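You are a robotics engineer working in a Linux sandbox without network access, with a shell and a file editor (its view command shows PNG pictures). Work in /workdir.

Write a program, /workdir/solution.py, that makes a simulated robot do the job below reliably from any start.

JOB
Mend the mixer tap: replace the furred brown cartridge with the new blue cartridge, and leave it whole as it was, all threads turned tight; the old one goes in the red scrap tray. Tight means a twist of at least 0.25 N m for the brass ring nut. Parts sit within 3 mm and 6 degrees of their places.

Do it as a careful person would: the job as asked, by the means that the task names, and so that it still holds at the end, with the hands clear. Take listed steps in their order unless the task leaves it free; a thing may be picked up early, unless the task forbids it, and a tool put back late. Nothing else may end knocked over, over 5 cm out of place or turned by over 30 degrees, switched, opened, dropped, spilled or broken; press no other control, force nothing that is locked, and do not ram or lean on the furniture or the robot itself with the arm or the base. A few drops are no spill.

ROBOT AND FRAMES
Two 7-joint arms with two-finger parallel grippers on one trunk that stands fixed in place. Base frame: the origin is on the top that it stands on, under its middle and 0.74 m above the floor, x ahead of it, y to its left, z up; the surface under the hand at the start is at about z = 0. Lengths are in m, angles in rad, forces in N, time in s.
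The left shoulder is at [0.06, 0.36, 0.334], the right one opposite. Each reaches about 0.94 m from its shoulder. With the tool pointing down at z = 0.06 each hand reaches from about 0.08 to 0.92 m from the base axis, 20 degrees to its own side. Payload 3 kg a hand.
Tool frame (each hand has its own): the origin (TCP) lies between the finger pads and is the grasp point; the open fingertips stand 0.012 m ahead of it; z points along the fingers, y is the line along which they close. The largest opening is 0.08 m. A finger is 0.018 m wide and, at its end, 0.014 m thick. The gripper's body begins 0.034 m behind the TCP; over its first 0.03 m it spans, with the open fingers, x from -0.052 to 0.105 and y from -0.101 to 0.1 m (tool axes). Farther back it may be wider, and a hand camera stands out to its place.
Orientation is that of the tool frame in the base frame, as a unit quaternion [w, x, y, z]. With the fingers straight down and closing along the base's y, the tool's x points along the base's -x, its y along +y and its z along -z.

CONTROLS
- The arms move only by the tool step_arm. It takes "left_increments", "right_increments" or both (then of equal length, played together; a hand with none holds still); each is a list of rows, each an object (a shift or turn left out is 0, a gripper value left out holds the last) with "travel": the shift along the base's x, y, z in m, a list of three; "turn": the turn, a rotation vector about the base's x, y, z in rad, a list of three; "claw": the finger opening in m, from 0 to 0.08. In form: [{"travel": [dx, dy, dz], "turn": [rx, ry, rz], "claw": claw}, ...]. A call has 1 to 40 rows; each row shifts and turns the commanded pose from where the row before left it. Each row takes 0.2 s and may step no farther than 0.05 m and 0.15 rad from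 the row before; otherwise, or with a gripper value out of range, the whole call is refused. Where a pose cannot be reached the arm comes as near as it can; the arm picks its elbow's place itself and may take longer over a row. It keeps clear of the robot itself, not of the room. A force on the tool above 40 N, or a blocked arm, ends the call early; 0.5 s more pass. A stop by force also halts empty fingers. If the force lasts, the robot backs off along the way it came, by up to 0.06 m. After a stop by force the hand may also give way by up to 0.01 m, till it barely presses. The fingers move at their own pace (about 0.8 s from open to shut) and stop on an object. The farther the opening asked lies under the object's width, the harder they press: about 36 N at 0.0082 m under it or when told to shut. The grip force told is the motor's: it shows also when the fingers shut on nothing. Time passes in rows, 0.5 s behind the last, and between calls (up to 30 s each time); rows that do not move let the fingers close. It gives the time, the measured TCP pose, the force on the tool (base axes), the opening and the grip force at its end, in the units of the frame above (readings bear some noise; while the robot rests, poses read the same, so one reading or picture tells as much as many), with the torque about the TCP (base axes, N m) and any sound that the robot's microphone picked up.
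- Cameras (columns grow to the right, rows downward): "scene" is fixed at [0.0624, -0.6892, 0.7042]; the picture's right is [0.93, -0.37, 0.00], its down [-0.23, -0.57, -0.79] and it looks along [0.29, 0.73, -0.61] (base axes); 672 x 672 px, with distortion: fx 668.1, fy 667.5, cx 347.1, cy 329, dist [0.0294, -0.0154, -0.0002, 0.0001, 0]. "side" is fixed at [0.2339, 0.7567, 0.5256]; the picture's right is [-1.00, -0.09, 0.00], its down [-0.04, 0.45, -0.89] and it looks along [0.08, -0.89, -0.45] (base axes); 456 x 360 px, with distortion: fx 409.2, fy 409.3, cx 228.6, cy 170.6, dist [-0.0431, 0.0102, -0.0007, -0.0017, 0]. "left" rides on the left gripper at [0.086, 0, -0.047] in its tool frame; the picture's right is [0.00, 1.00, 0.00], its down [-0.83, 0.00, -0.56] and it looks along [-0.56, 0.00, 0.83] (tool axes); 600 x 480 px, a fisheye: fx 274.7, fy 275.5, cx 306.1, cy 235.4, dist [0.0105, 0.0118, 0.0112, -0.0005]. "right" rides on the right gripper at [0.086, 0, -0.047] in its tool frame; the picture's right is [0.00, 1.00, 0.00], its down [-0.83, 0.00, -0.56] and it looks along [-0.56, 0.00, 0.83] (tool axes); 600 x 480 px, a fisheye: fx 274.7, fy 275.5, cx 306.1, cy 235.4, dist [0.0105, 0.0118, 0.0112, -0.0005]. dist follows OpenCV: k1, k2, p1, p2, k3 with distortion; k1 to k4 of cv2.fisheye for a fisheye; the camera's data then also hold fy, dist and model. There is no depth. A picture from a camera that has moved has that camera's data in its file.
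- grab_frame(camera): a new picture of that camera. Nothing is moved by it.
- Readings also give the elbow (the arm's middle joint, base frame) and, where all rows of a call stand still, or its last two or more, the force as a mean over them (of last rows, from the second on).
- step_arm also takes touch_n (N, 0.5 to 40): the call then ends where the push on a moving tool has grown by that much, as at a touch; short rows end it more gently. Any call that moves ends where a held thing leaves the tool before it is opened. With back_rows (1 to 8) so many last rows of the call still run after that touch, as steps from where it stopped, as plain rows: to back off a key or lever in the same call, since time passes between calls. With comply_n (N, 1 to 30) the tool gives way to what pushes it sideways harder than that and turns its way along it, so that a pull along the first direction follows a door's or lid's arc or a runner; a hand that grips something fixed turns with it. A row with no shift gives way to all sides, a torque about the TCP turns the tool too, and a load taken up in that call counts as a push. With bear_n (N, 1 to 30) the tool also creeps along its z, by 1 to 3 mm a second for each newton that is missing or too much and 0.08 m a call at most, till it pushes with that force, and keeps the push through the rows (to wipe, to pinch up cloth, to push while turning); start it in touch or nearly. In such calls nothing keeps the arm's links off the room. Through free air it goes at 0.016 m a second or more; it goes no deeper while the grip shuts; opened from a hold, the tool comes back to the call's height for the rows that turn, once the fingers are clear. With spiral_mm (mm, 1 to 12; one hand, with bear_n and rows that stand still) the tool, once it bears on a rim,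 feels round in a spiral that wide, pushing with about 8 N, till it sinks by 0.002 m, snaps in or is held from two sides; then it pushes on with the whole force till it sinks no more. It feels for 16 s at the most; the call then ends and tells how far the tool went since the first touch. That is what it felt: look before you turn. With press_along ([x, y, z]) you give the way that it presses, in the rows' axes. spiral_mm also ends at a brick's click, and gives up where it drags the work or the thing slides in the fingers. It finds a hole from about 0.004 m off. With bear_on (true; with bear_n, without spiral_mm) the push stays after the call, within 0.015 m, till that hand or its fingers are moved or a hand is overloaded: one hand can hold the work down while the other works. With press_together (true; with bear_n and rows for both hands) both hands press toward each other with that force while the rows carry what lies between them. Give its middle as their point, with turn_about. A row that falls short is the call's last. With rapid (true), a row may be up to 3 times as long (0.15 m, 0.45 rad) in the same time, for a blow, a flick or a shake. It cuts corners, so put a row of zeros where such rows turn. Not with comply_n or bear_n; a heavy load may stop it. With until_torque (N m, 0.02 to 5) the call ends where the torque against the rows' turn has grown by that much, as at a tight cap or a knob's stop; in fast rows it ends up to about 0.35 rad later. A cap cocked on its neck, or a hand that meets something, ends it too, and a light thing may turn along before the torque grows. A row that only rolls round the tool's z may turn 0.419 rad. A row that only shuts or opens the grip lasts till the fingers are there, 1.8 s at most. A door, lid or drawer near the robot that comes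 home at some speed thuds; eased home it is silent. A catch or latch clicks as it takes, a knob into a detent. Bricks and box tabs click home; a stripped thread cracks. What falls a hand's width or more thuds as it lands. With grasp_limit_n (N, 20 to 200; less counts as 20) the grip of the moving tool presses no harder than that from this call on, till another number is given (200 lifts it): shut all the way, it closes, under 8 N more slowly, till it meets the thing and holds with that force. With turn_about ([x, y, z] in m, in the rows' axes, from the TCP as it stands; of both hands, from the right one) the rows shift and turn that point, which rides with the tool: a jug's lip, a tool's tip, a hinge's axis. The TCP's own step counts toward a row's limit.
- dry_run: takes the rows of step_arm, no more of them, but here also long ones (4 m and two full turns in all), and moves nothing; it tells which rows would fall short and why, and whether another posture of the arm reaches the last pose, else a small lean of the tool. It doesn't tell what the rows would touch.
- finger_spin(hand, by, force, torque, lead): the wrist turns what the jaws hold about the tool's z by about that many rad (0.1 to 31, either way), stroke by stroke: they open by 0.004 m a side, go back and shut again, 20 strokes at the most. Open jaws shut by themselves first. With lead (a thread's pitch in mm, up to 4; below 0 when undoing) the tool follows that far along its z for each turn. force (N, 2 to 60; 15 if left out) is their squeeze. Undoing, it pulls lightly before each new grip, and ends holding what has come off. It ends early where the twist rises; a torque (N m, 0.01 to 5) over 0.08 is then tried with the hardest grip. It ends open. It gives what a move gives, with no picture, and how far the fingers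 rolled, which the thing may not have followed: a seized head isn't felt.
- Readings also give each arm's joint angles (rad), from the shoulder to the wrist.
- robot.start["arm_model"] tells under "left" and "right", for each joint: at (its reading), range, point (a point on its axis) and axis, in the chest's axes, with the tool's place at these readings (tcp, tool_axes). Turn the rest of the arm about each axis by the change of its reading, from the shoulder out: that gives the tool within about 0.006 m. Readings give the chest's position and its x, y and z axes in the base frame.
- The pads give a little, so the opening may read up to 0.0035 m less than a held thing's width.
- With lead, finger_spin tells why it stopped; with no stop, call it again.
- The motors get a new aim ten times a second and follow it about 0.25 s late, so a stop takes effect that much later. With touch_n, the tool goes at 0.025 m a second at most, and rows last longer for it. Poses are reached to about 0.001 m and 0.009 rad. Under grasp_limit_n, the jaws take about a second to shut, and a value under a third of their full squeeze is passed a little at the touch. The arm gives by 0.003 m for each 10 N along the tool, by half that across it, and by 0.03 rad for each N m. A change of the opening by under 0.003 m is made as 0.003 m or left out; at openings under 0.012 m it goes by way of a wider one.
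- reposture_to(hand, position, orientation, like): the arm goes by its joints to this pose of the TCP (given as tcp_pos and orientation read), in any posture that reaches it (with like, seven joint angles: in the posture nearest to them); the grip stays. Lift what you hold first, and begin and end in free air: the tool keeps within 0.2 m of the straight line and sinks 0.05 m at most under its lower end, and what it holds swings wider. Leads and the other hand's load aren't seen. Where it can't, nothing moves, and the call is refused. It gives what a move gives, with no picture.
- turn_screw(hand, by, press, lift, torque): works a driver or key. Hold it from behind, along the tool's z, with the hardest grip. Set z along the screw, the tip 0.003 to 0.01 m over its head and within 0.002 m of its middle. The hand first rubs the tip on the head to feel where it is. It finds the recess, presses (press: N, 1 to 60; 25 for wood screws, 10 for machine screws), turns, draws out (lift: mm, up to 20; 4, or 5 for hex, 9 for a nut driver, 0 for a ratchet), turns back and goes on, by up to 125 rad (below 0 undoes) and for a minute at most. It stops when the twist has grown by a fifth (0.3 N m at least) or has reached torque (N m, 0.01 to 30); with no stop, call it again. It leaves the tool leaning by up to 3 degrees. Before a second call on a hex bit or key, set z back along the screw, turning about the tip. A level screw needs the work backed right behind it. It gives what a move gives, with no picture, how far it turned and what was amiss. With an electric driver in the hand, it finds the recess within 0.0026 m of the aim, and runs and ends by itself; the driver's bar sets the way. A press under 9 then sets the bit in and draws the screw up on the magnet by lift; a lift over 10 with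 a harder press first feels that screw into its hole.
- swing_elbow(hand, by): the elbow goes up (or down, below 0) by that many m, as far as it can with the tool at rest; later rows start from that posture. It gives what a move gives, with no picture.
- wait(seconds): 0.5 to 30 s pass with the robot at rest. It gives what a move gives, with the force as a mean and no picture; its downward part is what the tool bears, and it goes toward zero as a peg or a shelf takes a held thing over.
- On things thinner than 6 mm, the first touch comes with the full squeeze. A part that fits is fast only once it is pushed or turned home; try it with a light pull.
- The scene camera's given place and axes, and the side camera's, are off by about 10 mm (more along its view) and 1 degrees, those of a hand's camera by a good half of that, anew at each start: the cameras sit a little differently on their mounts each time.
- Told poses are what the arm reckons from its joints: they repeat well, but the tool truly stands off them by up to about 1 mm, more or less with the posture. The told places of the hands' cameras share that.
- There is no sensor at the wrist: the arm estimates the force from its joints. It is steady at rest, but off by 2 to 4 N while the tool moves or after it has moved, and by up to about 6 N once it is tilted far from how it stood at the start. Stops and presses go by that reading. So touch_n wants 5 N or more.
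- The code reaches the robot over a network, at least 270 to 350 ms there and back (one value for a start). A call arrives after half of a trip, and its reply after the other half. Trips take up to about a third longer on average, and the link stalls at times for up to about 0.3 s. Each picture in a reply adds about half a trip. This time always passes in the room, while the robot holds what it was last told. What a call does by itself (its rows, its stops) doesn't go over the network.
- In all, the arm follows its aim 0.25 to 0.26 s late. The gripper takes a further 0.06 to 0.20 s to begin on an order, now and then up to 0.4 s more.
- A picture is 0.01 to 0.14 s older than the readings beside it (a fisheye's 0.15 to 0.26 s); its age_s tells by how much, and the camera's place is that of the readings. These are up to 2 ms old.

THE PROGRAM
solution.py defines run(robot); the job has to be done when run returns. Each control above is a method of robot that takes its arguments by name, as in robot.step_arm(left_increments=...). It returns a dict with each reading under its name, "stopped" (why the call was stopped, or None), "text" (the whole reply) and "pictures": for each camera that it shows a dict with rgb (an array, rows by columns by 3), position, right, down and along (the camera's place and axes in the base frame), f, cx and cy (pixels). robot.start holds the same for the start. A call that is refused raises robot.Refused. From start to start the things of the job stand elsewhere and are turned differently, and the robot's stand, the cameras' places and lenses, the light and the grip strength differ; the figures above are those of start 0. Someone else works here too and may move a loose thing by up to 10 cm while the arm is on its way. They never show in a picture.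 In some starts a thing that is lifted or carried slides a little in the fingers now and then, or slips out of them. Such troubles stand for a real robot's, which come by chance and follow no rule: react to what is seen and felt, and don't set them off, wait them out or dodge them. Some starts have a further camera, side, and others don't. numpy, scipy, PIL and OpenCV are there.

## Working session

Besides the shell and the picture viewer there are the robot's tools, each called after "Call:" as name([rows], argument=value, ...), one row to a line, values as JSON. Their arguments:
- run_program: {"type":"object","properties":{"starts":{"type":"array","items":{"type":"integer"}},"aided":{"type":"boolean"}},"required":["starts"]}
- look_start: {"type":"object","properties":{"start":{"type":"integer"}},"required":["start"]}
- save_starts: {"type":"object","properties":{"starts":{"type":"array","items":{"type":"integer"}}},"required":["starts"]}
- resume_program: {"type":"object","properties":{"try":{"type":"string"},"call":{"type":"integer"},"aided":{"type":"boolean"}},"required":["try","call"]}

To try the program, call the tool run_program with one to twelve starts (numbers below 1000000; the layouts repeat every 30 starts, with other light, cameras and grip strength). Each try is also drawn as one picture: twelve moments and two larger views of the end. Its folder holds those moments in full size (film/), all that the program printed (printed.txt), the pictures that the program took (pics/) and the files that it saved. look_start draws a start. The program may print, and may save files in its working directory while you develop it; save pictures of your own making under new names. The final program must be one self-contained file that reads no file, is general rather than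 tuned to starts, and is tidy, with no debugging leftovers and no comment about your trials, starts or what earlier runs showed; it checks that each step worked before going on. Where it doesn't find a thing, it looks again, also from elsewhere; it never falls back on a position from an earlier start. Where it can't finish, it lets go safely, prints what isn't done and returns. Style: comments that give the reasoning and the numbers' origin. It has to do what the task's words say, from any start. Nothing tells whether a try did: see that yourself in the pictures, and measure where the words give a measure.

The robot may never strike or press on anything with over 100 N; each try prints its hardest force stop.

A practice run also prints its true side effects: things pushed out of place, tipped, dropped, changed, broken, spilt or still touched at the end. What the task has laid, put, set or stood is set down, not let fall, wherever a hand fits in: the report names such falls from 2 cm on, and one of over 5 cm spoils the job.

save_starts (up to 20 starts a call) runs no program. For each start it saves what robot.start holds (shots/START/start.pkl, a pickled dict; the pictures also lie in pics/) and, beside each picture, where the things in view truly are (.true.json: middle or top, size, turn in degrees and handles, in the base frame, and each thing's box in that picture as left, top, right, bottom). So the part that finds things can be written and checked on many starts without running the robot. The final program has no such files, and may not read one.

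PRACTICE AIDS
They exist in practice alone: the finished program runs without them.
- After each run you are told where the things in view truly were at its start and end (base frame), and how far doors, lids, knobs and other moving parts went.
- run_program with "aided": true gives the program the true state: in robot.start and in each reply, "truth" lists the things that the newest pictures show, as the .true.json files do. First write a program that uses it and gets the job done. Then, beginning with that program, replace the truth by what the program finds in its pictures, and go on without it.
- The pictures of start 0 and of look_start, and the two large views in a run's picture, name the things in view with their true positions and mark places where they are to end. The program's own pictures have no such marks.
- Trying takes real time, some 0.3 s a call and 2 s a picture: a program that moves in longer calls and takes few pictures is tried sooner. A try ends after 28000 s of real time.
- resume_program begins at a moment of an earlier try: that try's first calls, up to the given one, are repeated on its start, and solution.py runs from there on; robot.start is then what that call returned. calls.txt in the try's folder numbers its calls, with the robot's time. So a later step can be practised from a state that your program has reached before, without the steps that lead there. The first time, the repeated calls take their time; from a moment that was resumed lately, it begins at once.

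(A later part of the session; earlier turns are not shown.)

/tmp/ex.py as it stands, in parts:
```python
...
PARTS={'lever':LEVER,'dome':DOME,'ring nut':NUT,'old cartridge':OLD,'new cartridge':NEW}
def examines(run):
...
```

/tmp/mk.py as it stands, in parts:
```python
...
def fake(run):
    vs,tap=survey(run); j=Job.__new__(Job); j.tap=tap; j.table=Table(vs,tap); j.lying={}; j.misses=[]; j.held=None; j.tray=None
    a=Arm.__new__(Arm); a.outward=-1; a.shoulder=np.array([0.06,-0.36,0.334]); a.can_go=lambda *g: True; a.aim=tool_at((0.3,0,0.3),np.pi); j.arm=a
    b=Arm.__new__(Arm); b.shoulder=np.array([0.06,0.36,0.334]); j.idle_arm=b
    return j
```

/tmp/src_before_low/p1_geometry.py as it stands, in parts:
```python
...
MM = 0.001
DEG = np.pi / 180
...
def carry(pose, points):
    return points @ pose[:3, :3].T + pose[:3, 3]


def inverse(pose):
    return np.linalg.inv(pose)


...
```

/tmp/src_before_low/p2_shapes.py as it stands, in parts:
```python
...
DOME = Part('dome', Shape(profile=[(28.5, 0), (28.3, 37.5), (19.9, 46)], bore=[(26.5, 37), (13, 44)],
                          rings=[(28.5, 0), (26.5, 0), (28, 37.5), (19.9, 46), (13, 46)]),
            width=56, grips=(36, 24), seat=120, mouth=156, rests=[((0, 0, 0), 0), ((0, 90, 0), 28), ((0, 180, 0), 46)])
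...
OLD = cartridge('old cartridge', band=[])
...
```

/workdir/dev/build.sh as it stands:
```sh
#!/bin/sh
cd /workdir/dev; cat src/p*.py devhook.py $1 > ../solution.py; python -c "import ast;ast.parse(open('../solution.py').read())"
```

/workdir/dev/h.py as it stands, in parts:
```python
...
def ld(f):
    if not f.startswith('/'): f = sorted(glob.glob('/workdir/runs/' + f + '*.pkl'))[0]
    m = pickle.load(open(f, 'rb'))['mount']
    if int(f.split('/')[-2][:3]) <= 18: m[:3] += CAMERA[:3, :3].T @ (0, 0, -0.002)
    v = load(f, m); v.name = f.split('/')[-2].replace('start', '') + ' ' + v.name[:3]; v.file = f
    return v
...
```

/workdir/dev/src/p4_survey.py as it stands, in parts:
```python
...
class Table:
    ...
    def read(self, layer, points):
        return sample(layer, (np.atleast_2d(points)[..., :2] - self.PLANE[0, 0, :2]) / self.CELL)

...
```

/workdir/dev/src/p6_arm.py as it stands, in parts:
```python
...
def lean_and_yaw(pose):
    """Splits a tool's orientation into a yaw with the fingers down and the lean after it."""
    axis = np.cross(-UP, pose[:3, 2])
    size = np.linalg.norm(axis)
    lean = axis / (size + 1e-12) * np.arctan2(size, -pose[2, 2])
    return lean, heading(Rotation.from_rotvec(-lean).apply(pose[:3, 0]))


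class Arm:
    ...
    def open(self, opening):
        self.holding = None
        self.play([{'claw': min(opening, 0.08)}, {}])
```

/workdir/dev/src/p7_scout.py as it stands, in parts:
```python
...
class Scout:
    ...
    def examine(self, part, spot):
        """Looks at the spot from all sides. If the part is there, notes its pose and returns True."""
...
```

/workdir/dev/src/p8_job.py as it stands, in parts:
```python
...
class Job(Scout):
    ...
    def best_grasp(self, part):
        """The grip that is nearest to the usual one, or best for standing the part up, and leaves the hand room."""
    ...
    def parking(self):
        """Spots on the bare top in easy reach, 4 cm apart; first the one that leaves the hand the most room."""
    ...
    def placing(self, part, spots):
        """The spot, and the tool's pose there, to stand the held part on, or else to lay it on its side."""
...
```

```bash
cd /workdir/dev; sed -n 418,520p src/p8_job.py; cat devhook.py; cat d7.py
```

```text
    def snap_home(self, part):
        """Presses a push fit home with the fingertips: a grip would loosen it again as it opens."""
        tips = part.seat + part.points[:, 2].max() + 0.012
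        above = tool_at(self.tap[:3, 3] + (tips + 0.012) * UP, lean_and_yaw(self.arm.aim)[1])
        self.arm.settle(above)
        self.arm.open(0.026 if part is DOME else 0.0)  # on the dome, the fingers straddle the stem
        for force in (28, 30, 28, 30, 30):  # the lever takes about 25 N, the dome 20
            self.arm.feel(-0.018 * UP, pace=2.5 * MM)
            self.arm.press(force, lift=0.022)  # briskly, as the side load would loosen it on a slow way off
            log('pressed', part.name, self.arm.place[2] - tips, self.arm.sounds)
            self.arm.move(above)
            if self.arm.sounds.rfind('snap') > self.arm.sounds.rfind('pop'):
                return
        raise Trouble(f'the {part.name} does not snap home')

    def fit(self, part):
        self.take(part)
        self.insert(part)
        if part is NUT:
            self.screw_down()
        else:
            self.arm.press(10)
        self.release(part)
        self.arm.move(self.arm.aim @ frame(-0.035 * UP))
        if part in (DOME, LEVER):
            self.snap_home(part)
        self.check_seat(part)
        del self.lying[part]

    def check_seat(self, part):
        view = self.hover_over_tap(lambda: shifted(self.arm.aim, (part.seat + part.grip + STANDOFF - self.arm.aim[2, 3]) * UP), 0.08)
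        rises = spread((UP, -4, 30, 0.5))
        scores = scan(view, part.shape, self.seat(part), rises, self.screens())
        log('seat', part.name, rises[scores.argmax(), 2], round(scores.max(), 2), pose=shifted(self.seat(part), rises[scores.argmax()]), part=part)
        if rises[scores.argmax(), 2] > 3 * MM or scores.max() < SEEN / 2:
            raise Trouble(f'the {part.name} does not sit in its place')

    # ---- the whole job ----

    def prepare(self, spare):
        """Nothing is taken apart before the tap and the spare have been found."""
        views = self.survey()
        spots = [spot for view in views for spot in blue_spots(view, self.table.grey) if self.table.room(spot) > 0]
        self.search(spare, spots[0] if spots else self.tap[:3, 3] * (1, 1, 0))

    def back_off(self, part):
        """After trouble: notes where a lost part was last, and gets the hand clear of things."""
        cornered = self.arm.fell_short
        if self.arm.holding is None:
            if self.held is not None:
                self.lying[part], self.held = self.arm.pose @ self.held, None
            if self.arm.place[2] < CRUISE - 0.01:
                self.arm.feel(-0.04 * self.arm.aim[:3, 2], push=20)
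        elif self.on_tap(self.arm.pose @ self.held):
            self.draw_up(part)
        if cornered:  # the robot's own body is in the way; there is most room well in front of it
            self.arm.feel(0.03 * toward(heading((0.4, -0.1, 0) - self.arm.place)) + 0.01 * UP, push=20)

    def persist(self, step, part):
        """Runs a step till it works. After any trouble it begins again with a new look for the part."""
        for self.setbacks in range(10):
            try:
                if self.setbacks:
                    self.back_off(part)
                return step(part)
            except Trouble as trouble:
                print(f'Setback: {trouble}.')
                log('TROUBLE', trouble)
        raise Lost('trying again has not helped')

    def let_go(self, part):
        """Sets down what is held, on a free spot or else by feel right below, and takes the hand up."""
        if self.arm.holding is not None and self.setbacks > 3:
            self.arm.feel(-0.3 * UP)
            self.release(part)
        elif self.arm.holding is not None:
            self.park(part)
        self.back_off(part)
        self.arm.move(self.route(self.arm.aim)[0])


def run(robot):
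    job = Job(robot)
    steps = [('find the tap and the new cartridge', job.prepare, NEW),
             ('take off the lever', job.lay_aside, LEVER),
             ('take off the dome', job.lay_aside, DOME),
             ('unscrew the ring nut', job.lay_aside, NUT),
             ('put the old cartridge in the red tray', job.scrap, OLD),
             ('fit the new cartridge', job.fit, NEW),
             ('screw the ring nut tight', job.fit, NUT),
             ('fit the dome', job.fit, DOME),
             ('fit the lever', job.fit, LEVER),
             ('see that the old cartridge is still in the tray', job.recheck_scrap, OLD)]
    for index, (_, step, part) in enumerate(steps):
        try:
            job.persist(step, part)
        except Lost as reason:
            print(f'Giving up: {reason}. Not done:', '; '.join(text for text, _, _ in steps[index:]) + '.')
            with contextlib.suppress(Lost):
                job.persist(job.let_go, part)
            return
    print('The tap is mended.')
# ---- development hooks (never part of the final file) ----
import pickle as _pk, sys as _sys, time as _time
TRUTH = {}
_count = [0]
TN = {LEVER: 'chrome lever', DOME: 'chrome dome', NUT: 'brass ring nut', OLD: 'furred brown cartridge', NEW: 'blue cartridge'}
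def _truth(rep):
    for t in rep.get('truth') or []: TRUTH[t['name']] = t
_last = [None]
def _look(self):
    if _count[0] > 230: _count[0] = 0; raise Lost('picture cap')
    rep = self.robot.grab_frame(camera=self.side); _truth(rep); _last[0] = {t['name']: t for t in rep.get('truth') or []}
    picture = rep['pictures'][self.side]
    f = _sys._getframe(1); names = []; part = ''
    while f.f_code.co_name not in ('run', 'persist', '_persist2'):
        names.append(f.f_code.co_name); part = part or getattr(f.f_locals.get('part'), 'name', ''); f = f.f_back
    names = [n for n in names[::-1] if n not in ('look_from', '<listcomp>', '<lambda>')]
    name = '%03d_%s_%s' % (_count[0], '-'.join(names[-2:]), part.replace(' ', '')); _count[0] += 1
    d = {k: v for k, v in self.reply.items() if k not in ('pictures', 'arm_model')}
    d.update(pic=picture, truth=rep.get('truth'), hand=self.side, mount=self.mount.copy())
    _pk.dump(d, open(name + '.pkl', 'wb'))
    with open('log.txt', 'a') as f: print('@', name, file=f)
    v = View(picture, self.place, self.opening, self.mount); v.name = name
    return v
Arm.look = _look
_note = Arm.note
def _note2(self, reply):
    _note(self, reply); _truth(reply)
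    extra = [x for x in reply['text'].split('\n') if not x.startswith(('clock', 'left_', 'right_', 'chest', 'left joints allow', 'right joints allow'))]
    lean, yaw = lean_and_yaw(self.pose)
    with open('log.txt', 'a') as f:
        f.write('[%.1f] %s p=%s yaw=%.1f lean=%s F=%s Tz=%.2f w=%.4f g=%.0f j7=%.2f %s\n' % (reply['clock'], self.side[0], self.place.round(4), yaw / DEG, (lean[:2] / DEG).round(1), self.force, self.twist, self.opening, reply[self.side + '_grip_force'], reply[self.side + '_joint angles'][6], ' | '.join(extra)[:220]))
Arm.note = _note2
def log(*a, pose=None, part=None):
    if pose is not None:
        a += ('at', carry(pose, part.middle).round(3), 'tilt %.0f' % (np.arccos(np.clip(pose[2, 2], -1, 1)) / DEG))
        t = (_last[0] or {}).get(TN[part])
        if t is not None:
            mid = part.middle if part not in (OLD, NEW) else np.array([0.0017, 0, 0.035])
            dy = wrap(heading(pose[:3, 0]) - t['yaw'] * DEG + (np.pi / 2 if part in (OLD, NEW) else 0)) / DEG
            a += ('ERR', ((carry(pose, mid) - t['centre']) * 1000).round(1), 'dyaw %.1f' % dy if part.key is not None else '', 'truetilt', t['tilt'])
    with open('log.txt', 'a') as f: print('#', *a, file=f)
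np.set_printoptions(suppress=True, linewidth=200, precision=4)
# fault injection: parts are let fall in motion, somewhere on their way
_travel = Job.travel; _persist = Job.persist; _now = [None]; _rng = [None]
def _persist2(self, step, part):
    _now[0] = part
    if _rng[0] is None: _rng[0] = np.random.default_rng(int(1e4 * self.arm.place[0]) + SEED)
    return _persist(self, step, part)
Job.persist = _persist2
def _travel2(self, goal, opening=None):
    part, arm, rng = _now[0], self.arm, _rng[0]
    if arm.holding is not None and DROPS.get(part, 0) > 0 and rng.random() < CHANCE:
        rows = arm.rows(self.route(goal), 0.025)
        if len(rows) > 6:
            DROPS[part] -= 1
            k = int(rng.integers(0, min(len(rows) - 3, 22))); rows[k]['claw'] = 0.08; arm.holding = None
            arm.play(rows[:k + 3] + [{}] * 5)
            rep = arm.robot.grab_frame(camera='right'); t = {x['name']: x for x in rep['truth']}.get(TN[part])
            print('DROP', part.name, arm.place.round(2), '->', t and (t['centre'], t['tilt'])); log('DROP', part.name)
            raise Trouble('injected')
    _travel(self, goal, opening)
Job.travel = _travel2
SEED = 1
CHANCE = 0.6
DROPS = {LEVER: 1, DOME: 1, NUT: 1, OLD: 1, NEW: 1}
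```

```bash
cd /workdir/dev; cat src/p2_shapes.py src/p4_survey.py; cat /tmp/mk.py; cat /tmp/g1.py
```

```text
# --------------------------------------------------------------------------------------------
# Shapes. Each has its origin at the foot of its axis and x toward its arm, lug or spout.
# --------------------------------------------------------------------------------------------

class Shape:
    """A turned body with boxes on it, and the edges that it shows. Given in mm.

    profile: (radius, height) from the foot up; bore: the same for the hollow inside it.
    rings: (radius, height) of its circular edges. boxes: (x from, x to, half width, z from, z to).
    lines: further edges, as pairs of points. step: the spacing of the points on the edges.
    """

    def __init__(self, profile=(), bore=(), rings=(), boxes=(), lines=(), step=2.5):
        self.profile = np.array(profile, float).reshape(-1, 2) * MM
        self.bore = np.array(bore, float).reshape(-1, 2) * MM
        self.boxes = np.array(boxes, float).reshape(-1, 5) * MM
        self.step = step * MM
        lines = [np.array(line, float) * MM for line in lines]
        for x0, x1, half, z0, z1 in self.boxes:
            corners = np.array([(x, y, z) for x in (x0, x1) for y in (-half, half) for z in (z0, z1)])
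            lines += [corners[[i, i | bit]] for i in range(8) for bit in (1, 2, 4) if not i & bit]
        self.fixed = [self.along(*line) for line in lines]
        for radius, z in np.array(rings, float).reshape(-1, 2) * MM:
            a = np.linspace(0, 2 * np.pi, int(2 * np.pi * radius / self.step), endpoint=False)
            self.fixed.append(np.column_stack([radius * np.cos(a), radius * np.sin(a), z + 0 * a,
                                               -np.sin(a), np.cos(a), 0 * a]))

    def along(self, a, b):
        """Rows of (point, direction) along a straight edge."""
        length = np.linalg.norm(b - a)
        count = max(1, round(length / self.step))
        shares = (np.arange(count)[:, None] + 0.5) / count
        return np.hstack([a + shares * (b - a), np.tile((b - a) / length, (count, 1))])

    def contains(self, points, margin=0.0):
        x, y, z = np.moveaxis(points, -1, 0)
        inside = np.zeros(x.shape, bool)
        if len(self.profile):
            radii, heights = self.profile.T
            inside |= ((z > heights[0] - margin) & (z < heights[-1] + margin)
                       & (np.hypot(x, y) < np.interp(z, heights, radii) + margin))
        for x0, x1, half, z0, z1 in self.boxes:
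            inside |= ((x > x0 - margin) & (x < x1 + margin) & (abs(y) < half + margin)
                       & (z > z0 - margin) & (z < z1 + margin))
        return inside

    def hides(self, points, eye):
        """Which points this shape hides from the eye: each ray is walked for 15 cm."""
        rays = eye - points
        rays /= np.linalg.norm(rays, axis=1, keepdims=True)
        walk = points[:, None] + np.geomspace(1 * MM, 0.15, 26)[:, None] * rays[:, None]
        solid = self.contains(walk, -0.3 * MM)
        if len(self.bore):
            radii, heights = self.bore.T
            solid &= np.hypot(walk[..., 0], walk[..., 1]) > np.interp(walk[..., 2], heights, radii + 0.3 * MM)
        return solid.any(1)

    def edges(self, eye):
        """Points and directions of the edges seen from the eye, outlines of round walls included."""
        rows = list(self.fixed)
        for (r0, z0), (r1, z1) in zip(self.profile, self.profile[1:]):
            graze = (r0 + (r1 - r0) * (eye[2] - z0) / max(z1 - z0, 1e-9)) / np.hypot(*eye[:2])
            if z1 - z0 > 5 * MM and abs(graze) < 1:
                for side in (-1, 1):
                    out = toward(heading(eye) + side * np.arccos(graze))
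                    rows.append(self.along(r0 * out + z0 * UP, r1 * out + z1 * UP))
        rows = np.vstack(rows)
        rows = rows[~self.hides(rows[:, :3], eye)]
        return rows[:, :3], rows[:, 3:]


class Slab(Shape):
    """The granite plate. Only its outline against the wood is a usable edge."""

    def edges(self, eye):
        x0, x1, half, _, top = self.boxes[0]
        corners = np.array([(x0, -half, 0), (x1, -half, 0), (x1, half, 0), (x0, half, 0)])
        rows = []
        for a, b in zip(corners, np.roll(corners, -1, 0)):
            lift = top * UP * (np.cross(b - a, eye - a)[2] > 0)  # from outside, the foot's edge shows
            rows.append(self.along(a + lift, b + lift)[2:-2])
        rows = np.vstack(rows)
        return rows[:, :3], rows[:, 3:]


def polygon(x, y, z, radius, sides):
    corners = [(x, y, z) + radius * toward(angle + np.pi / sides) for angle in np.linspace(0, 2 * np.pi, sides + 1)]
    return list(zip(corners, corners[1:]))


class Part:
    """A loose part; heights are in mm, on its axis.

    width: across the fingers. grips: the TCP's height when it is taken standing and lying.
    seat: its foot's height above the table when fitted. mouth: that where it begins to engage.
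    rests: its poses on a level top, as (turn in degrees, height of its origin); upright first.
    key: the way its x points when fitted, from the spout's; None if it is round.
    """

    def __init__(self, name, shape, width, grips, seat, mouth, rests, key=None):
        self.name, self.shape, self.key = name, shape, key
        self.width, self.grip, self.low_grip, self.seat, self.mouth = np.array([width, *grips, seat, mouth]) * MM
        self.rests = [frame(height * MM * UP, np.array(turn) * DEG) for turn, height in rests]
        self.points = np.vstack(shape.fixed)[:, :3]
        self.middle = (self.points.min(0) + self.points.max(0)) / 2
        # Propped up on a rim or an edge, it is pitched from one of its rests, with one end on the top.
        pitched = [frame(turn=(0, pitch * DEG, 0)) @ rest for rest in self.rests for pitch in (-36, -24, -12, 12, 24, 36)]
        self.leans = [shifted(pose, -self.lowest(pose) * UP) for pose in pitched]

    def lowest(self, pose):
        return carry(pose, self.points)[:, 2].min()


# All sizes were measured on this make of tap, by fitting these shapes to close views of it.
SLAB_TOP = 0.032
SLAB = Slab(boxes=[(-65, 150, 80, 0, 32)], step=4)
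BODY = Shape(profile=[(27, 32), (27, 120), (22.5, 120.1), (22.5, 138)], boxes=[(0, 176, 14, 70, 128)])
WHOLE_TAP = Shape(profile=[(30, 32), (30, 195)], boxes=[(0, 176, 14, 32, 128), (0, 92, 8, 128, 192)])

# The lever's arm has rounded edges, which show as double lines, and two dots; its hub has a square socket.
LEVER = Part('lever', Shape(profile=[(15.8, 0), (15.8, 22), (13.5, 24)], bore=[(5, 14), (-1, 14.1)],
                            rings=[(15.8, 0), (15.8, 22), (13.5, 24)], boxes=[(14, 92, 7.5, 16, 20.5)],
                            lines=[[(15, y, 22), (90, y, 22)] for y in (-5.6, 5.6)] + [[(90, -5.6, 22), (90, 5.6, 22)]]
                            + polygon(26, 3, 22.4, 2.2, 6) + polygon(26, -3, 22.4, 2.2, 6) + polygon(0, 0, 0, 7.2, 4)),
             width=32, grips=(17, 1), seat=168, mouth=182, key=0.0,
             rests=[((0, 11, 0), 3), ((90, 4.2, -4.2), 16), ((-90, 4.2, 4.2), 16), ((180, 0, -2.4), 24)])
DOME = Part('dome', Shape(profile=[(28.5, 0), (28.3, 37.5), (19.9, 46)], bore=[(26.5, 37), (13, 44)],
                          rings=[(28.5, 0), (26.5, 0), (28, 37.5), (19.9, 46), (13, 46)]),
            width=56, grips=(36, 24), seat=120, mouth=156, rests=[((0, 0, 0), 0), ((0, 90, 0), 28), ((0, 180, 0), 46)])
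NUT = Part('ring nut', Shape(profile=[(25.1, 0), (25.1, 27), (24.2, 28)], bore=[(22, 24), (12.1, 24.1)],
                             rings=[(25.1, 0), (22, 0), (25.1, 27), (24.2, 28), (12.1, 28)]),
           width=50, grips=(23, 16), seat=128, mouth=152, rests=[((0, 0, 0), 0), ((0, 90, 0), 25), ((0, 180, 0), 28)])


def cartridge(name, band):
    """Body, collar, square stem, and the lug that has to enter the tap's slot."""
    shape = Shape(profile=[(17.7, 1.5), (17.7, 39.3), (11.6, 40), (11.6, 50)],
                  rings=[(17.7, 1.5), (17.7, 39.3), (11.6, 40), (10.6, 50), *band],
                  boxes=[(-4.8, 4.8, 4.8, 50, 69.5), (16.9, 20.9, 2.6, 8.7, 22.2)])
    return Part(name, shape, width=34, grips=(42, 35), seat=112, mouth=138, key=-90 * DEG,
                rests=[((0, 0, 0), 0), ((0, -90, 0), 17)])


OLD = cartridge('old cartridge', band=[])
NEW = cartridge('new cartridge', band=[(17.9, 7.2), (17.9, 10.8)])
LUG = Shape(boxes=[(17.9, 20.9, 2.6, 13, 22.2)], step=1)  # what shows of it above the white band


# --------------------------------------------------------------------------------------------
# The tap, known by its granite slab; the slab also serves to correct the camera's mount
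# --------------------------------------------------------------------------------------------

SPECKLE_CELL = 0.5 * MM
SPECKLE_PLANE = grid(np.arange(-0.10, 0.185, SPECKLE_CELL), np.arange(-0.115, 0.115, SPECKLE_CELL), SLAB_TOP)


def spot_tap(view):
    """Poses that the tap may have, to about 1 cm: its slab is a speckled, grey rectangle."""
    cell = 3 * MM
    plane = grid(np.arange(-0.05, 0.75, cell), np.arange(-0.5, 0.5, cell), SLAB_TOP)
    pixels = view.pixels(plane)
    # Speckles change in every direction at once; wood grain and print change mainly in one.
    speckle = np.sqrt(np.maximum(cv2.cornerMinEigenVal(view.contrast[..., 0], 3, ksize=3), 0))
    speckle = blur(sample(speckle * view.clear, pixels), 1.5)
    speckle = np.minimum(speckle / (np.percentile(speckle, 97) + 1e-6), 1)
    brown = sample(view.tints.sum(2), pixels)
    grey, wood = np.median(brown[speckle > 0.99]), np.percentile(brown[sample(view.clear, pixels) > 0], 75)
    stone = speckle * np.clip(2 - 3 * (brown - grey) / max(wood - grey, 0.2), 0, 1)
    x0, x1, half = SLAB.boxes[0, :3]
    window = grid(np.arange(-50, 51) * cell, np.arange(-50, 51) * cell, 0)
    found = []
    for yaw in np.arange(0, 180, 3) * DEG:
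        beyond = (abs(carry(upright(0, 0, 0, -yaw), window)[..., :2]) - ((x1 - x0) / 2, half)).max(-1)
        inner, rim = beyond < 0, (beyond >= 0) & (beyond < 0.015)
        match = cv2.filter2D(stone.astype(np.float32), -1, (inner / inner.sum() - rim / rim.sum()).astype(np.float32))
        _, score, _, (column, row) = cv2.minMaxLoc(match)
        found.append((score, upright(*plane[row, column, :2], 0, yaw)))
    peaks = [found[i] for i in range(len(found)) if found[i - 1][0] <= found[i][0] >= found[(i + 1) % len(found)][0]]
    return [middle @ upright(0, 0, 0, flip) @ frame((-(x0 + x1) / 2, 0, 0))
            for score, middle in sorted(peaks, key=lambda peak: -peak[0])[:3] if score > 0.2 for flip in (0, np.pi)]


def fit_slab(views, tap, reach=5.0):
    """Lays the slab's outline on the step from grey stone to brown wood. Returns pose and agreement."""
    stone = carry(tap, grid(np.linspace(-0.04, 0.13, 40), np.array([-0.06, -0.05, 0.05, 0.06]), SLAB_TOP))

    def brownness(view):
        red, _, blue = blur(view.rgb, 0.8).transpose(2, 0, 1)
        cast = np.exp(np.median(tints(sample(view.rgb, view.pixels(stone))).sum(-1)))
        return 2 * (red - cast * blue) / (blur(view.rgb.mean(2), 10) + 25)

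    return refine(views, SLAB, tap, (0.02, 0.02, 0, 0, 0, 0.1), reach=reach, behind=[(WHOLE_TAP, tap)], channels=brownness)


def speckle_map(view, tap):
    """The slab's pattern as seen from straight above, freed of shading."""
    image = sample(view.rgb.mean(2), view.pixels(carry(tap, SPECKLE_PLANE)))
    image = blur(image, 1) - blur(image, 8)
    return image / np.sqrt(blur(image * image, 12) + 4)


def match_speckles(one, other, reach):
    """Pairs of points (tap frame) where two speckle maps show the same, at most reach cells apart."""
    def summit(before, at, after):
        return 0.5 * (before - after) / min(before - 2 * at + after, -1e-9)

    half, pairs = 16, []
    rim = half + reach
    for row in range(86, one.shape[0] - 85, 24):
        for column in range(86, one.shape[1] - 85, 24):
            patch = one[row - half:row + half + 1, column - half:column + half + 1]
            match = cv2.matchTemplate(other[row - rim:row + rim + 1, column - rim:column + rim + 1], patch,
                                      cv2.TM_CCOEFF_NORMED)
            _, best, _, (a, b) = cv2.minMaxLoc(match)
            if best > 0.7 and patch.std() > 0.3 and 0 < min(a, b) and max(a, b) < 2 * reach:
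                shift = (a + summit(*match[b, a - 1:a + 2]) - reach, b + summit(*match[b - 1:b + 2, a]) - reach, 0)
                pairs.append((SPECKLE_PLANE[row, column], SPECKLE_PLANE[row, column] + np.array(shift) * SPECKLE_CELL))
    return np.reshape(pairs, (-1, 2, 3)).swapaxes(0, 1)


def calibrate(views, tap):
    """Corrects the camera's mount, which is told only to about 6 mm and 0.6 degrees.

    The speckles lie in one level plane, so with the right mount they fall on the same spots in
    every view. Returns the median distance that is left between them.
    """
    for reach in (50, 10, 4):  # the first pass has to span the errors of two views
        maps = [speckle_map(view, tap) for view in views]
        pairs = []
        for i, j in zip(*np.triu_indices(len(views), 1)):
            spots = match_speckles(maps[i], maps[j], reach)
            if spots.shape[1] > 5:
                pairs.append([(view, view.rays(view.pixels(carry(tap, points))))
                              for view, points in zip((views[i], views[j]), spots)])
        if len(pairs) < len(views):
            return np.inf

        def gaps(mount):
            return np.concatenate([(a.meet(rays_a, SLAB_TOP, mount) - b.meet(rays_b, SLAB_TOP, mount))[:, :2].ravel()
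                                   for (a, rays_a), (b, rays_b) in pairs]) / MM

        result = least_squares(gaps, views[0].mount, loss='cauchy', f_scale=0.3 if reach < 50 else 1.0, x_scale=0.005)
        views[0].mount[:] = result.x
    return float(np.median(abs(result.fun))) * MM


def track_tap(view, tap, pattern):
    """The tap's pose in this view from its remembered pattern; None unless it is within 2 cm."""
    for reach in (50, 6):
        known, seen = match_speckles(pattern, speckle_map(view, tap), reach)
        if len(known) < 12:
            return None
        result = least_squares(lambda p: (carry(upright(p[0], p[1], 0, p[2]), known) - seen)[:, :2].ravel() / MM,
                               [*np.median(seen - known, 0)[:2], 0.0], loss='cauchy', f_scale=0.5, x_scale=0.01)
        tap = tap @ upright(*result.x[:2], 0, result.x[2])
    return tap if (abs(result.fun.reshape(-1, 2)).max(1) < 0.7).sum() >= 12 else None


# --------------------------------------------------------------------------------------------
# The table top
# --------------------------------------------------------------------------------------------

class Table:
    """A map of the bare wood, and of what stands tall: the leaflet, the wall, all that wasn't seen."""

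    CELL = 5 * MM
    PLANE = grid(np.arange(-0.05, 0.9, CELL), np.arange(-0.85, 0.75, CELL), 0.0)

    def __init__(self, views, tap):
        seen = [sample(view.tints, view.pixels(self.PLANE)) for view in views]
        shown = [sample(view.clear, view.pixels(self.PLANE)) > 0.99 for view in views]
        in_tap = carry(inverse(tap), self.PLANE) + 0.01 * UP
        near = np.hypot(in_tap[..., 0], in_tap[..., 1]) < 0.35
        # The colours of stone and wood in this light; wood is the browner half of all round the tap.
        self.grey = np.median(np.vstack([t[s & SLAB.contains(in_tap)] for t, s in zip(seen, shown)]), 0)
        around = np.vstack([t[s & near] for t, s in zip(seen, shown)])
        self.wood = np.median(around[around.sum(1) > np.median(around.sum(1))], 0)
        # What one view loses behind a thing or in a glare, another shows.
        bare = np.any([self.is_wood(t) & s for t, s in zip(seen, shown)], 0).astype(np.uint8)
        bare = cv2.morphologyEx(bare, cv2.MORPH_OPEN, np.ones((3, 3)))
        bare &= np.isin(*self.patches(bare, 0.02))
        self.free_map = self.distances(bare)
        # The leaflet hides up to half of the wall's foot.
        self.wall = np.percentile((self.PLANE[..., 0] * bare).max(1)[bare.any(1)], 75)
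        self.right_edge = np.median((self.PLANE[..., 1] * bare).min(0)[bare.any(0)])
        tall = ((bare == 0) & ~SLAB.contains(in_tap, 0.02)).astype(np.uint8)
        tall = cv2.morphologyEx(tall, cv2.MORPH_OPEN, np.ones((7, 7)))
        tall = np.isin(*self.patches(tall, 0.045)).astype(np.uint8)  # the trays are smaller than that
        for x, y, radius in ((0.03, 0.36, 0.09), (0.03, -0.36, 0.09), (0.02, 0.0, 0.05)):  # the robot's feet and mast
            tall[np.hypot(self.PLANE[..., 0] - x, self.PLANE[..., 1] - y) < radius] = 1
        self.room_map = self.distances(1 - tall)

    def distances(self, mask):
        """Each cell's distance to the mask's border; below 0 outside the mask."""
        return (cv2.distanceTransform(mask, cv2.DIST_L2, 5) - cv2.distanceTransform(1 - mask, cv2.DIST_L2, 5)) * self.CELL

    def patches(self, mask, area):
        """The mask's labelled patches, and the labels of those with at least that area."""
        _, labels, stats, _ = cv2.connectedComponentsWithStats(mask, connectivity=4)
        return labels, 1 + np.flatnonzero(stats[1:, cv2.CC_STAT_AREA] * self.CELL ** 2 > area)

    def is_wood(self, tint):
        return ((tint.sum(-1) > 0.55 * self.grey.sum() + 0.45 * self.wood.sum())
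                & (abs((tint - self.wood) @ (1, -1)) < 0.25))

    def read(self, layer, points):
        return sample(layer, (np.atleast_2d(points)[..., :2] - self.PLANE[0, 0, :2]) / self.CELL)

    def room(self, points):
        """Distance to the nearest tall thing or edge; below 0 inside one."""
        return self.read(self.room_map, points)

    def free(self, points):
        """Distance to the nearest spot that is not bare wood; below 0 in a tray or on the slab."""
        return self.read(self.free_map, points)

    def gap(self, points):
        """The least distance of these points from the wall and from what else stands tall."""
        # The leaflet is 0.27 m high and leans back by 20 degrees, which leaves room above its foot.
        room = np.maximum(self.room(points), self.room(points - points[:, 2:] * (0.3, 0, 0)))
        counted = (points[:, 2] < 0.28) & (points[:, 1] > self.right_edge + 0.1)  # the hand may overhang that edge
        return min(self.wall - points[:, 0].max(), room[counted].min(initial=1))

    def mark_taken(self, spot):
        self.free_map = np.minimum(self.free_map, np.hypot(*(self.PLANE - spot)[..., :2].T).T).astype(np.float32)

    def red_tray(self, view):
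        """The middle of the scrap tray (0.13 m square), or None unless nearly all of it shows."""
        plane = self.PLANE + 0.02 * UP  # its outline is mostly that of its rim
        pixels = view.pixels(plane)
        red = (sample(view.tints, pixels) - self.wood) @ (1, -1) > 0.45
        red = (red & (sample(view.clear, pixels) > 0.99)).astype(np.uint8)
        labels, large = self.patches(red, 0.006)
        for label in large:
            cells = np.argwhere(labels == label)[:, ::-1].astype(np.float32)
            middle, sides, _ = cv2.minAreaRect(cells)
            if 0.115 < min(sides) * self.CELL and max(sides) * self.CELL < 0.16:
                return self.PLANE[0, 0] + np.array([*middle, 0]) * self.CELL
        return None


exec(open('/tmp/ex.py').read())
sys.path.insert(0,'/tmp')
src=open('/tmp/map1.py').read().split("if __name__")[0].split('from h import *')[1]; exec(src)
def log(*a,**k): pass
def fake(run):
    vs,tap=survey(run); j=Job.__new__(Job); j.tap=tap; j.table=Table(vs,tap); j.lying={}; j.misses=[]; j.held=None; j.tray=None
    a=Arm.__new__(Arm); a.outward=-1; a.shoulder=np.array([0.06,-0.36,0.334]); a.can_go=lambda *g: True; a.aim=tool_at((0.3,0,0.3),np.pi); j.arm=a
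    b=Arm.__new__(Arm); b.shoulder=np.array([0.06,0.36,0.334]); j.idle_arm=b
    return j
exec(open('/tmp/mk.py').read())
import h, time
h.log=lambda *a,**k: print('   ',*a)
rows=pickle.load(open('/tmp/sc.pkl','rb')); J={}
for r in rows:
    ok=r['ferr'] is not None and r['ferr'][0]<0.006 and r['ferr'][1]<20
    if not ok or (r['tilt']<20 and r['run']!='025_start47'): continue
    if r['run'] not in J: J[r['run']]=fake(r['run'])
    j=J[r['run']]; part=PARTS[r['part']]; j.lying={part:r['pose']}; print(r['run'],r['part'],r['at'],r['tilt']); t0=time.time()
    try:
        tool,w=j.best_grasp(part); t1=time.time(); j.held=inverse(tool)@r['pose']; j.lying={}
        there,spot=j.placing(part,j.parking()); p=there@j.held
        print('     tilt pick %.0f place %.0f lowest %.1f lean %.0f %s'%(np.arcsin(tool[2,0])/DEG,np.arcsin(there[2,0])/DEG,carry(p,part.points)[:,2].min()/MM,np.arccos(p[2,2])/DEG,spot[:2]),'t %.1f %.1f'%(t1-t0,time.time()-t1))
    except Trouble as e: print('    ',e)
```

```bash
cd /workdir/dev; cat h.py | head -60; cat /tmp/ex.py | head -30; for s in 65 74 75; do echo == $s; grep -E '^#' ../runs/032_start$s/log.txt | grep -E 'examine|TROUBLE' | tail -8; done
```

```text
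"""dev helpers: load the sources and saved pictures"""
import pickle, glob, sys, os
SRC = os.path.dirname(os.path.abspath(__file__)) + '/src/'
for f in sorted(glob.glob(SRC + 'p*.py')): exec(compile(open(f).read(), f, 'exec'))
np.set_printoptions(suppress=True, linewidth=200, precision=4)
def load(f, mount, hand='right'):
    d = pickle.load(open(f, 'rb'))
    hand = d.get('hand', hand)
    v = View(d['pic'], d[hand + '_tcp_pos'], d[hand + '_width'], mount)
    v.truth = {t['name']: t for t in d['truth'] or []}; v.name = os.path.basename(f)[:-4]; v.d = d
    return v
def draw(v, items, scale=4, pad=15, box=None, text=''):
    px = [v.outline(*it)[1] for it in items]
    allp = np.vstack(px)
    if box is None:
        c = (allp.min(0) + allp.max(0)) / 2; r = (allp.max(0) - allp.min(0)).max() / 2 + pad
    else: c, r = np.array(box[:2]), box[2]
    S = scale if scale > 20 else 600
    k = S / (2 * r)
    M = np.array([[k, 0, S / 2 - k * c[0]], [0, k, S / 2 - k * c[1]]])
    im = cv2.warpAffine(np.clip(v.rgb * min(2.5, 110 / v.rgb.mean()), 0, 255).astype(np.uint8)[:, :, ::-1], M, (S, S), flags=cv2.INTER_CUBIC)
    for p, col in zip(px, [(0, 255, 0), (255, 255, 0), (255, 0, 255), (0, 255, 255)] * 3):
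        for q in p @ M[:, :2].T + M[:, 2]: cv2.circle(im, tuple(np.round(q * 4).astype(int)), 5, col, -1, cv2.LINE_AA, 2)
    cv2.putText(im, v.name + ' ' + text, (3, 14), 0, 0.5, (0, 255, 255), 1)
    return im
def sheet(ims, cols=3, out='/tmp/a.png'):
    h = max(i.shape[0] for i in ims); w = max(i.shape[1] for i in ims)
    M = np.zeros((-(-len(ims) // cols) * h, cols * w, 3), np.uint8)
    for k, im in enumerate(ims): M[k // cols * h:k // cols * h + im.shape[0], k % cols * w:k % cols * w + im.shape[1]] = im
    cv2.imwrite(out, M)
def log(*a): print('  #', *a)
TN = {LEVER: 'chrome lever', DOME: 'chrome dome', NUT: 'brass ring nut', OLD: 'furred brown cartridge', NEW: 'blue cartridge'}
def ld(f):
    if not f.startswith('/'): f = sorted(glob.glob('/workdir/runs/' + f + '*.pkl'))[0]
    m = pickle.load(open(f, 'rb'))['mount']
    if int(f.split('/')[-2][:3]) <= 18: m[:3] += CAMERA[:3, :3].T @ (0, 0, -0.002)
    v = load(f, m); v.name = f.split('/')[-2].replace('start', '') + ' ' + v.name[:3]; v.file = f
    return v
def true_pose(v, part):
    t = v.truth.get(TN[part])
    if t is None: return None
    c = np.array(t['centre']); yaw = t['yaw'] * DEG
    if part in (NEW, OLD):
        yaw -= np.pi / 2
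        return upright(*(c - 0.0017 * toward(yaw))[:2], c[2] - 0.035, yaw)
    if part is LEVER:
        R = upright(0, 0, 0, yaw) @ frame(turn=(0, t['tilt'] * DEG, 0))
        return frame(c - R[:3, :3] @ np.array([0.038, 0, 0.012])) @ R
    return upright(*c[:2], c[2] - t['size'][2] / 2, yaw)
def crop(v, shape, pose, S=600, pad=15):
    allp = v.outline(shape, pose)[1]
    c = (allp.min(0) + allp.max(0)) / 2; r = (allp.max(0) - allp.min(0)).max() / 2 + pad
    k = S / (2 * r); M = np.array([[k, 0, S / 2 - k * c[0]], [0, k, S / 2 - k * c[1]]])
    return cv2.warpAffine(np.clip(v.rgb * min(2.5, 110 / v.rgb.mean()), 0, 255).astype(np.uint8)[:, :, ::-1], M, (S, S), flags=cv2.INTER_CUBIC)
"""dataset of examine calls"""
import sys, re; sys.path.insert(0,'/workdir/dev')
from h import *
PARTS={'lever':LEVER,'dome':DOME,'ring nut':NUT,'old cartridge':OLD,'new cartridge':NEW}
def examines(run):
    out=[]; pics=[]
    for line in open('/workdir/runs/'+run+'/log.txt'):
        if line.startswith('@'): pics.append(line.split()[1])
        m=re.match(r'# examine (.*?) (\d) ([-\d.]+) at \[(.*?)\] tilt (\d+)(?: ERR \[(.*?)\])?',line)
        if m:
            n=int(m[2]); err=m[6] and np.linalg.norm(np.array(m[6].split(),float))
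            out.append(dict(run=run,part=m[1],pics=pics[-n:],score=float(m[3]),at=np.array(m[4].split(),float),tilt=int(m[5]),err=err))
    return out
== 65
# examine old cartridge 4 0.32 at [0.358 0.236 0.018] tilt 90 ERR [ 2.1 -1.   0.4] dyaw 92.7 truetilt 90
# TROUBLE the old cartridge is out of reach
# examine old cartridge 4 0.31 at [0.358 0.236 0.018] tilt 90 ERR [ 2.1 -0.7  0.5] dyaw 90.3 truetilt 90
# TROUBLE the old cartridge is out of reach
# examine old cartridge 4 0.32 at [0.358 0.235 0.018] tilt 90 ERR [ 2.4 -1.1  0.6] dyaw 93.2 truetilt 90
# TROUBLE the old cartridge is out of reach
# examine old cartridge 4 0.3 at [0.358 0.236 0.019] tilt 90 ERR [ 2.3 -1.   0.6] dyaw -91.1 truetilt 90
# TROUBLE the old cartridge is out of reach
== 74
# examine old cartridge 4 0.02 at [ 0.264 -0.002  0.051] tilt 89 ERR [241.  -93.3  35.4] dyaw -78.3 truetilt 90
# examine old cartridge 2 0.03 at [0.262 0.162 0.05 ] tilt 88 ERR [238.2  70.9  33.9] dyaw -148.0 truetilt 90
# examine old cartridge 4 0.03 at [0.335 0.273 0.015] tilt 91 ERR [311.5 181.8  -1.2] dyaw -10.6 truetilt 90
# examine old cartridge 2 0.08 at [0.264 0.314 0.011] tilt 91 ERR [241.2 222.2  -5.1] dyaw 23.1 truetilt 90
# examine old cartridge 4 0.05 at [ 0.45  -0.177  0.013] tilt 88 ERR [ 426.7 -267.1   -2.5] dyaw 138.0 truetilt 90
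# examine old cartridge 4 0.06 at [ 0.441 -0.314  0.017] tilt 94
# examine old cartridge 4 0.03 at [ 0.459 -0.183  0.033] tilt 1 ERR [ 435.8 -274.1   16.6] dyaw 31.2 truetilt 90
# examine old cartridge 4 0.04 at [ 0.458 -0.295  0.021] tilt 92 ERR [ 434.9 -386.     5.1] dyaw -65.7 truetilt 90
== 75
# examine dome 1 0.34 at [ 0.402 -0.684  0.03 ] tilt 84 ERR [-3.6 -9.6  2.4]  truetilt 89
# TROUBLE the dome is out of reach
# examine dome 1 0.33 at [ 0.402 -0.683  0.03 ] tilt 84 ERR [-3.9 -9.4  2.4]  truetilt 89
# TROUBLE the dome is out of reach
# examine dome 1 0.3 at [ 0.402 -0.683  0.031] tilt 83 ERR [-4.1 -9.3  2.9]  truetilt 89
# TROUBLE the dome is out of reach
# examine dome 1 0.32 at [ 0.402 -0.683  0.03 ] tilt 84 ERR [-4.1 -9.3  2.4]  truetilt 89
# TROUBLE the dome is out of reach
```

```bash
cd /workdir/dev; cat > /tmp/s1.py <<'EOF'
exec(open('/tmp/mk.py').read())
import h, time
h.log=lambda *a,**k: print('   ',*a)
for run,part in (('032_start65',OLD),('032_start75',DOME)):
    j=fake(run)
    ex=[e for e in examines(run) if e['score']>0.25 and PARTS[e['part']] is part][-1]
    views=[ld(run+'/'+p[:3]) for p in ex['pics']]
    j.look_round=lambda spot: views
    j.arm.mount=views[0].mount
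    ok=j.examine(part,ex['at']); print(run,ok,'right edge',j.table.right_edge,'wall',j.table.wall)
    t0=time.time()
    try:
        tool,w=j.best_grasp(part); t1=time.time(); j.held=inverse(tool)@j.lying[part]; j.arm.holding=w; j.lying={}
        print('  grasp',tool[:3,3],'yaw',lean_and_yaw(tool)[1]/DEG,'w',w)
        there,spot=j.placing(part,j.parking()); p=there@j.held
        print('     tilt pick %.0f place %.0f lowest %.1f lean %.0f %s'%(np.arcsin(tool[2,0])/DEG,np.arcsin(there[2,0])/DEG,carry(p,part.points)[:,2].min()/MM,np.arccos(p[2,2])/DEG,spot[:2]),'t %.1f %.1f'%(t1-t0,time.time()-t1))
    except Trouble as e: print('    ',e)
EOF
python /tmp/s1.py
```

```text
    candidates old cartridge [(0.03, [0.368, 0.253, 0.035]), (0.31, [0.358, 0.236, 0.018])]
    examine old cartridge 4 0.31
032_start65 True right edge -0.5349999999999997 wall 0.6449999999999996
    cheapest 38.23 tilt 25
  grasp [0.3584 0.2362 0.0169] yaw -29.317562709457565 w 0.0695
    cheapest 8.01 tilt -10
     tilt pick 25 place -10 lowest 0.0 lean 90 [ 0.45 -0.15] t 0.2 0.8
    candidates dome [(0.1, [0.401, -0.68, 0.023]), (0.32, [0.402, -0.683, 0.03]), (0.09, [0.406, -0.678, 0.023])]
    examine dome 1 0.32
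032_start75 True right edge -0.6799999999999998 wall 0.6899999999999996
    cheapest 13.81 tilt -15
  grasp [ 0.4016 -0.6842  0.0305] yaw -104.79819566872966 w 0.056
    cheapest 3.7 tilt 56
     tilt pick -15 place 56 lowest -0.0 lean 13 [ 0.44 -0.34] t 0.2 0.5
```

```bash
cd /workdir/dev; ./build.sh d5.py; cp -r src /tmp/src_033
```

```text
(no output)
```

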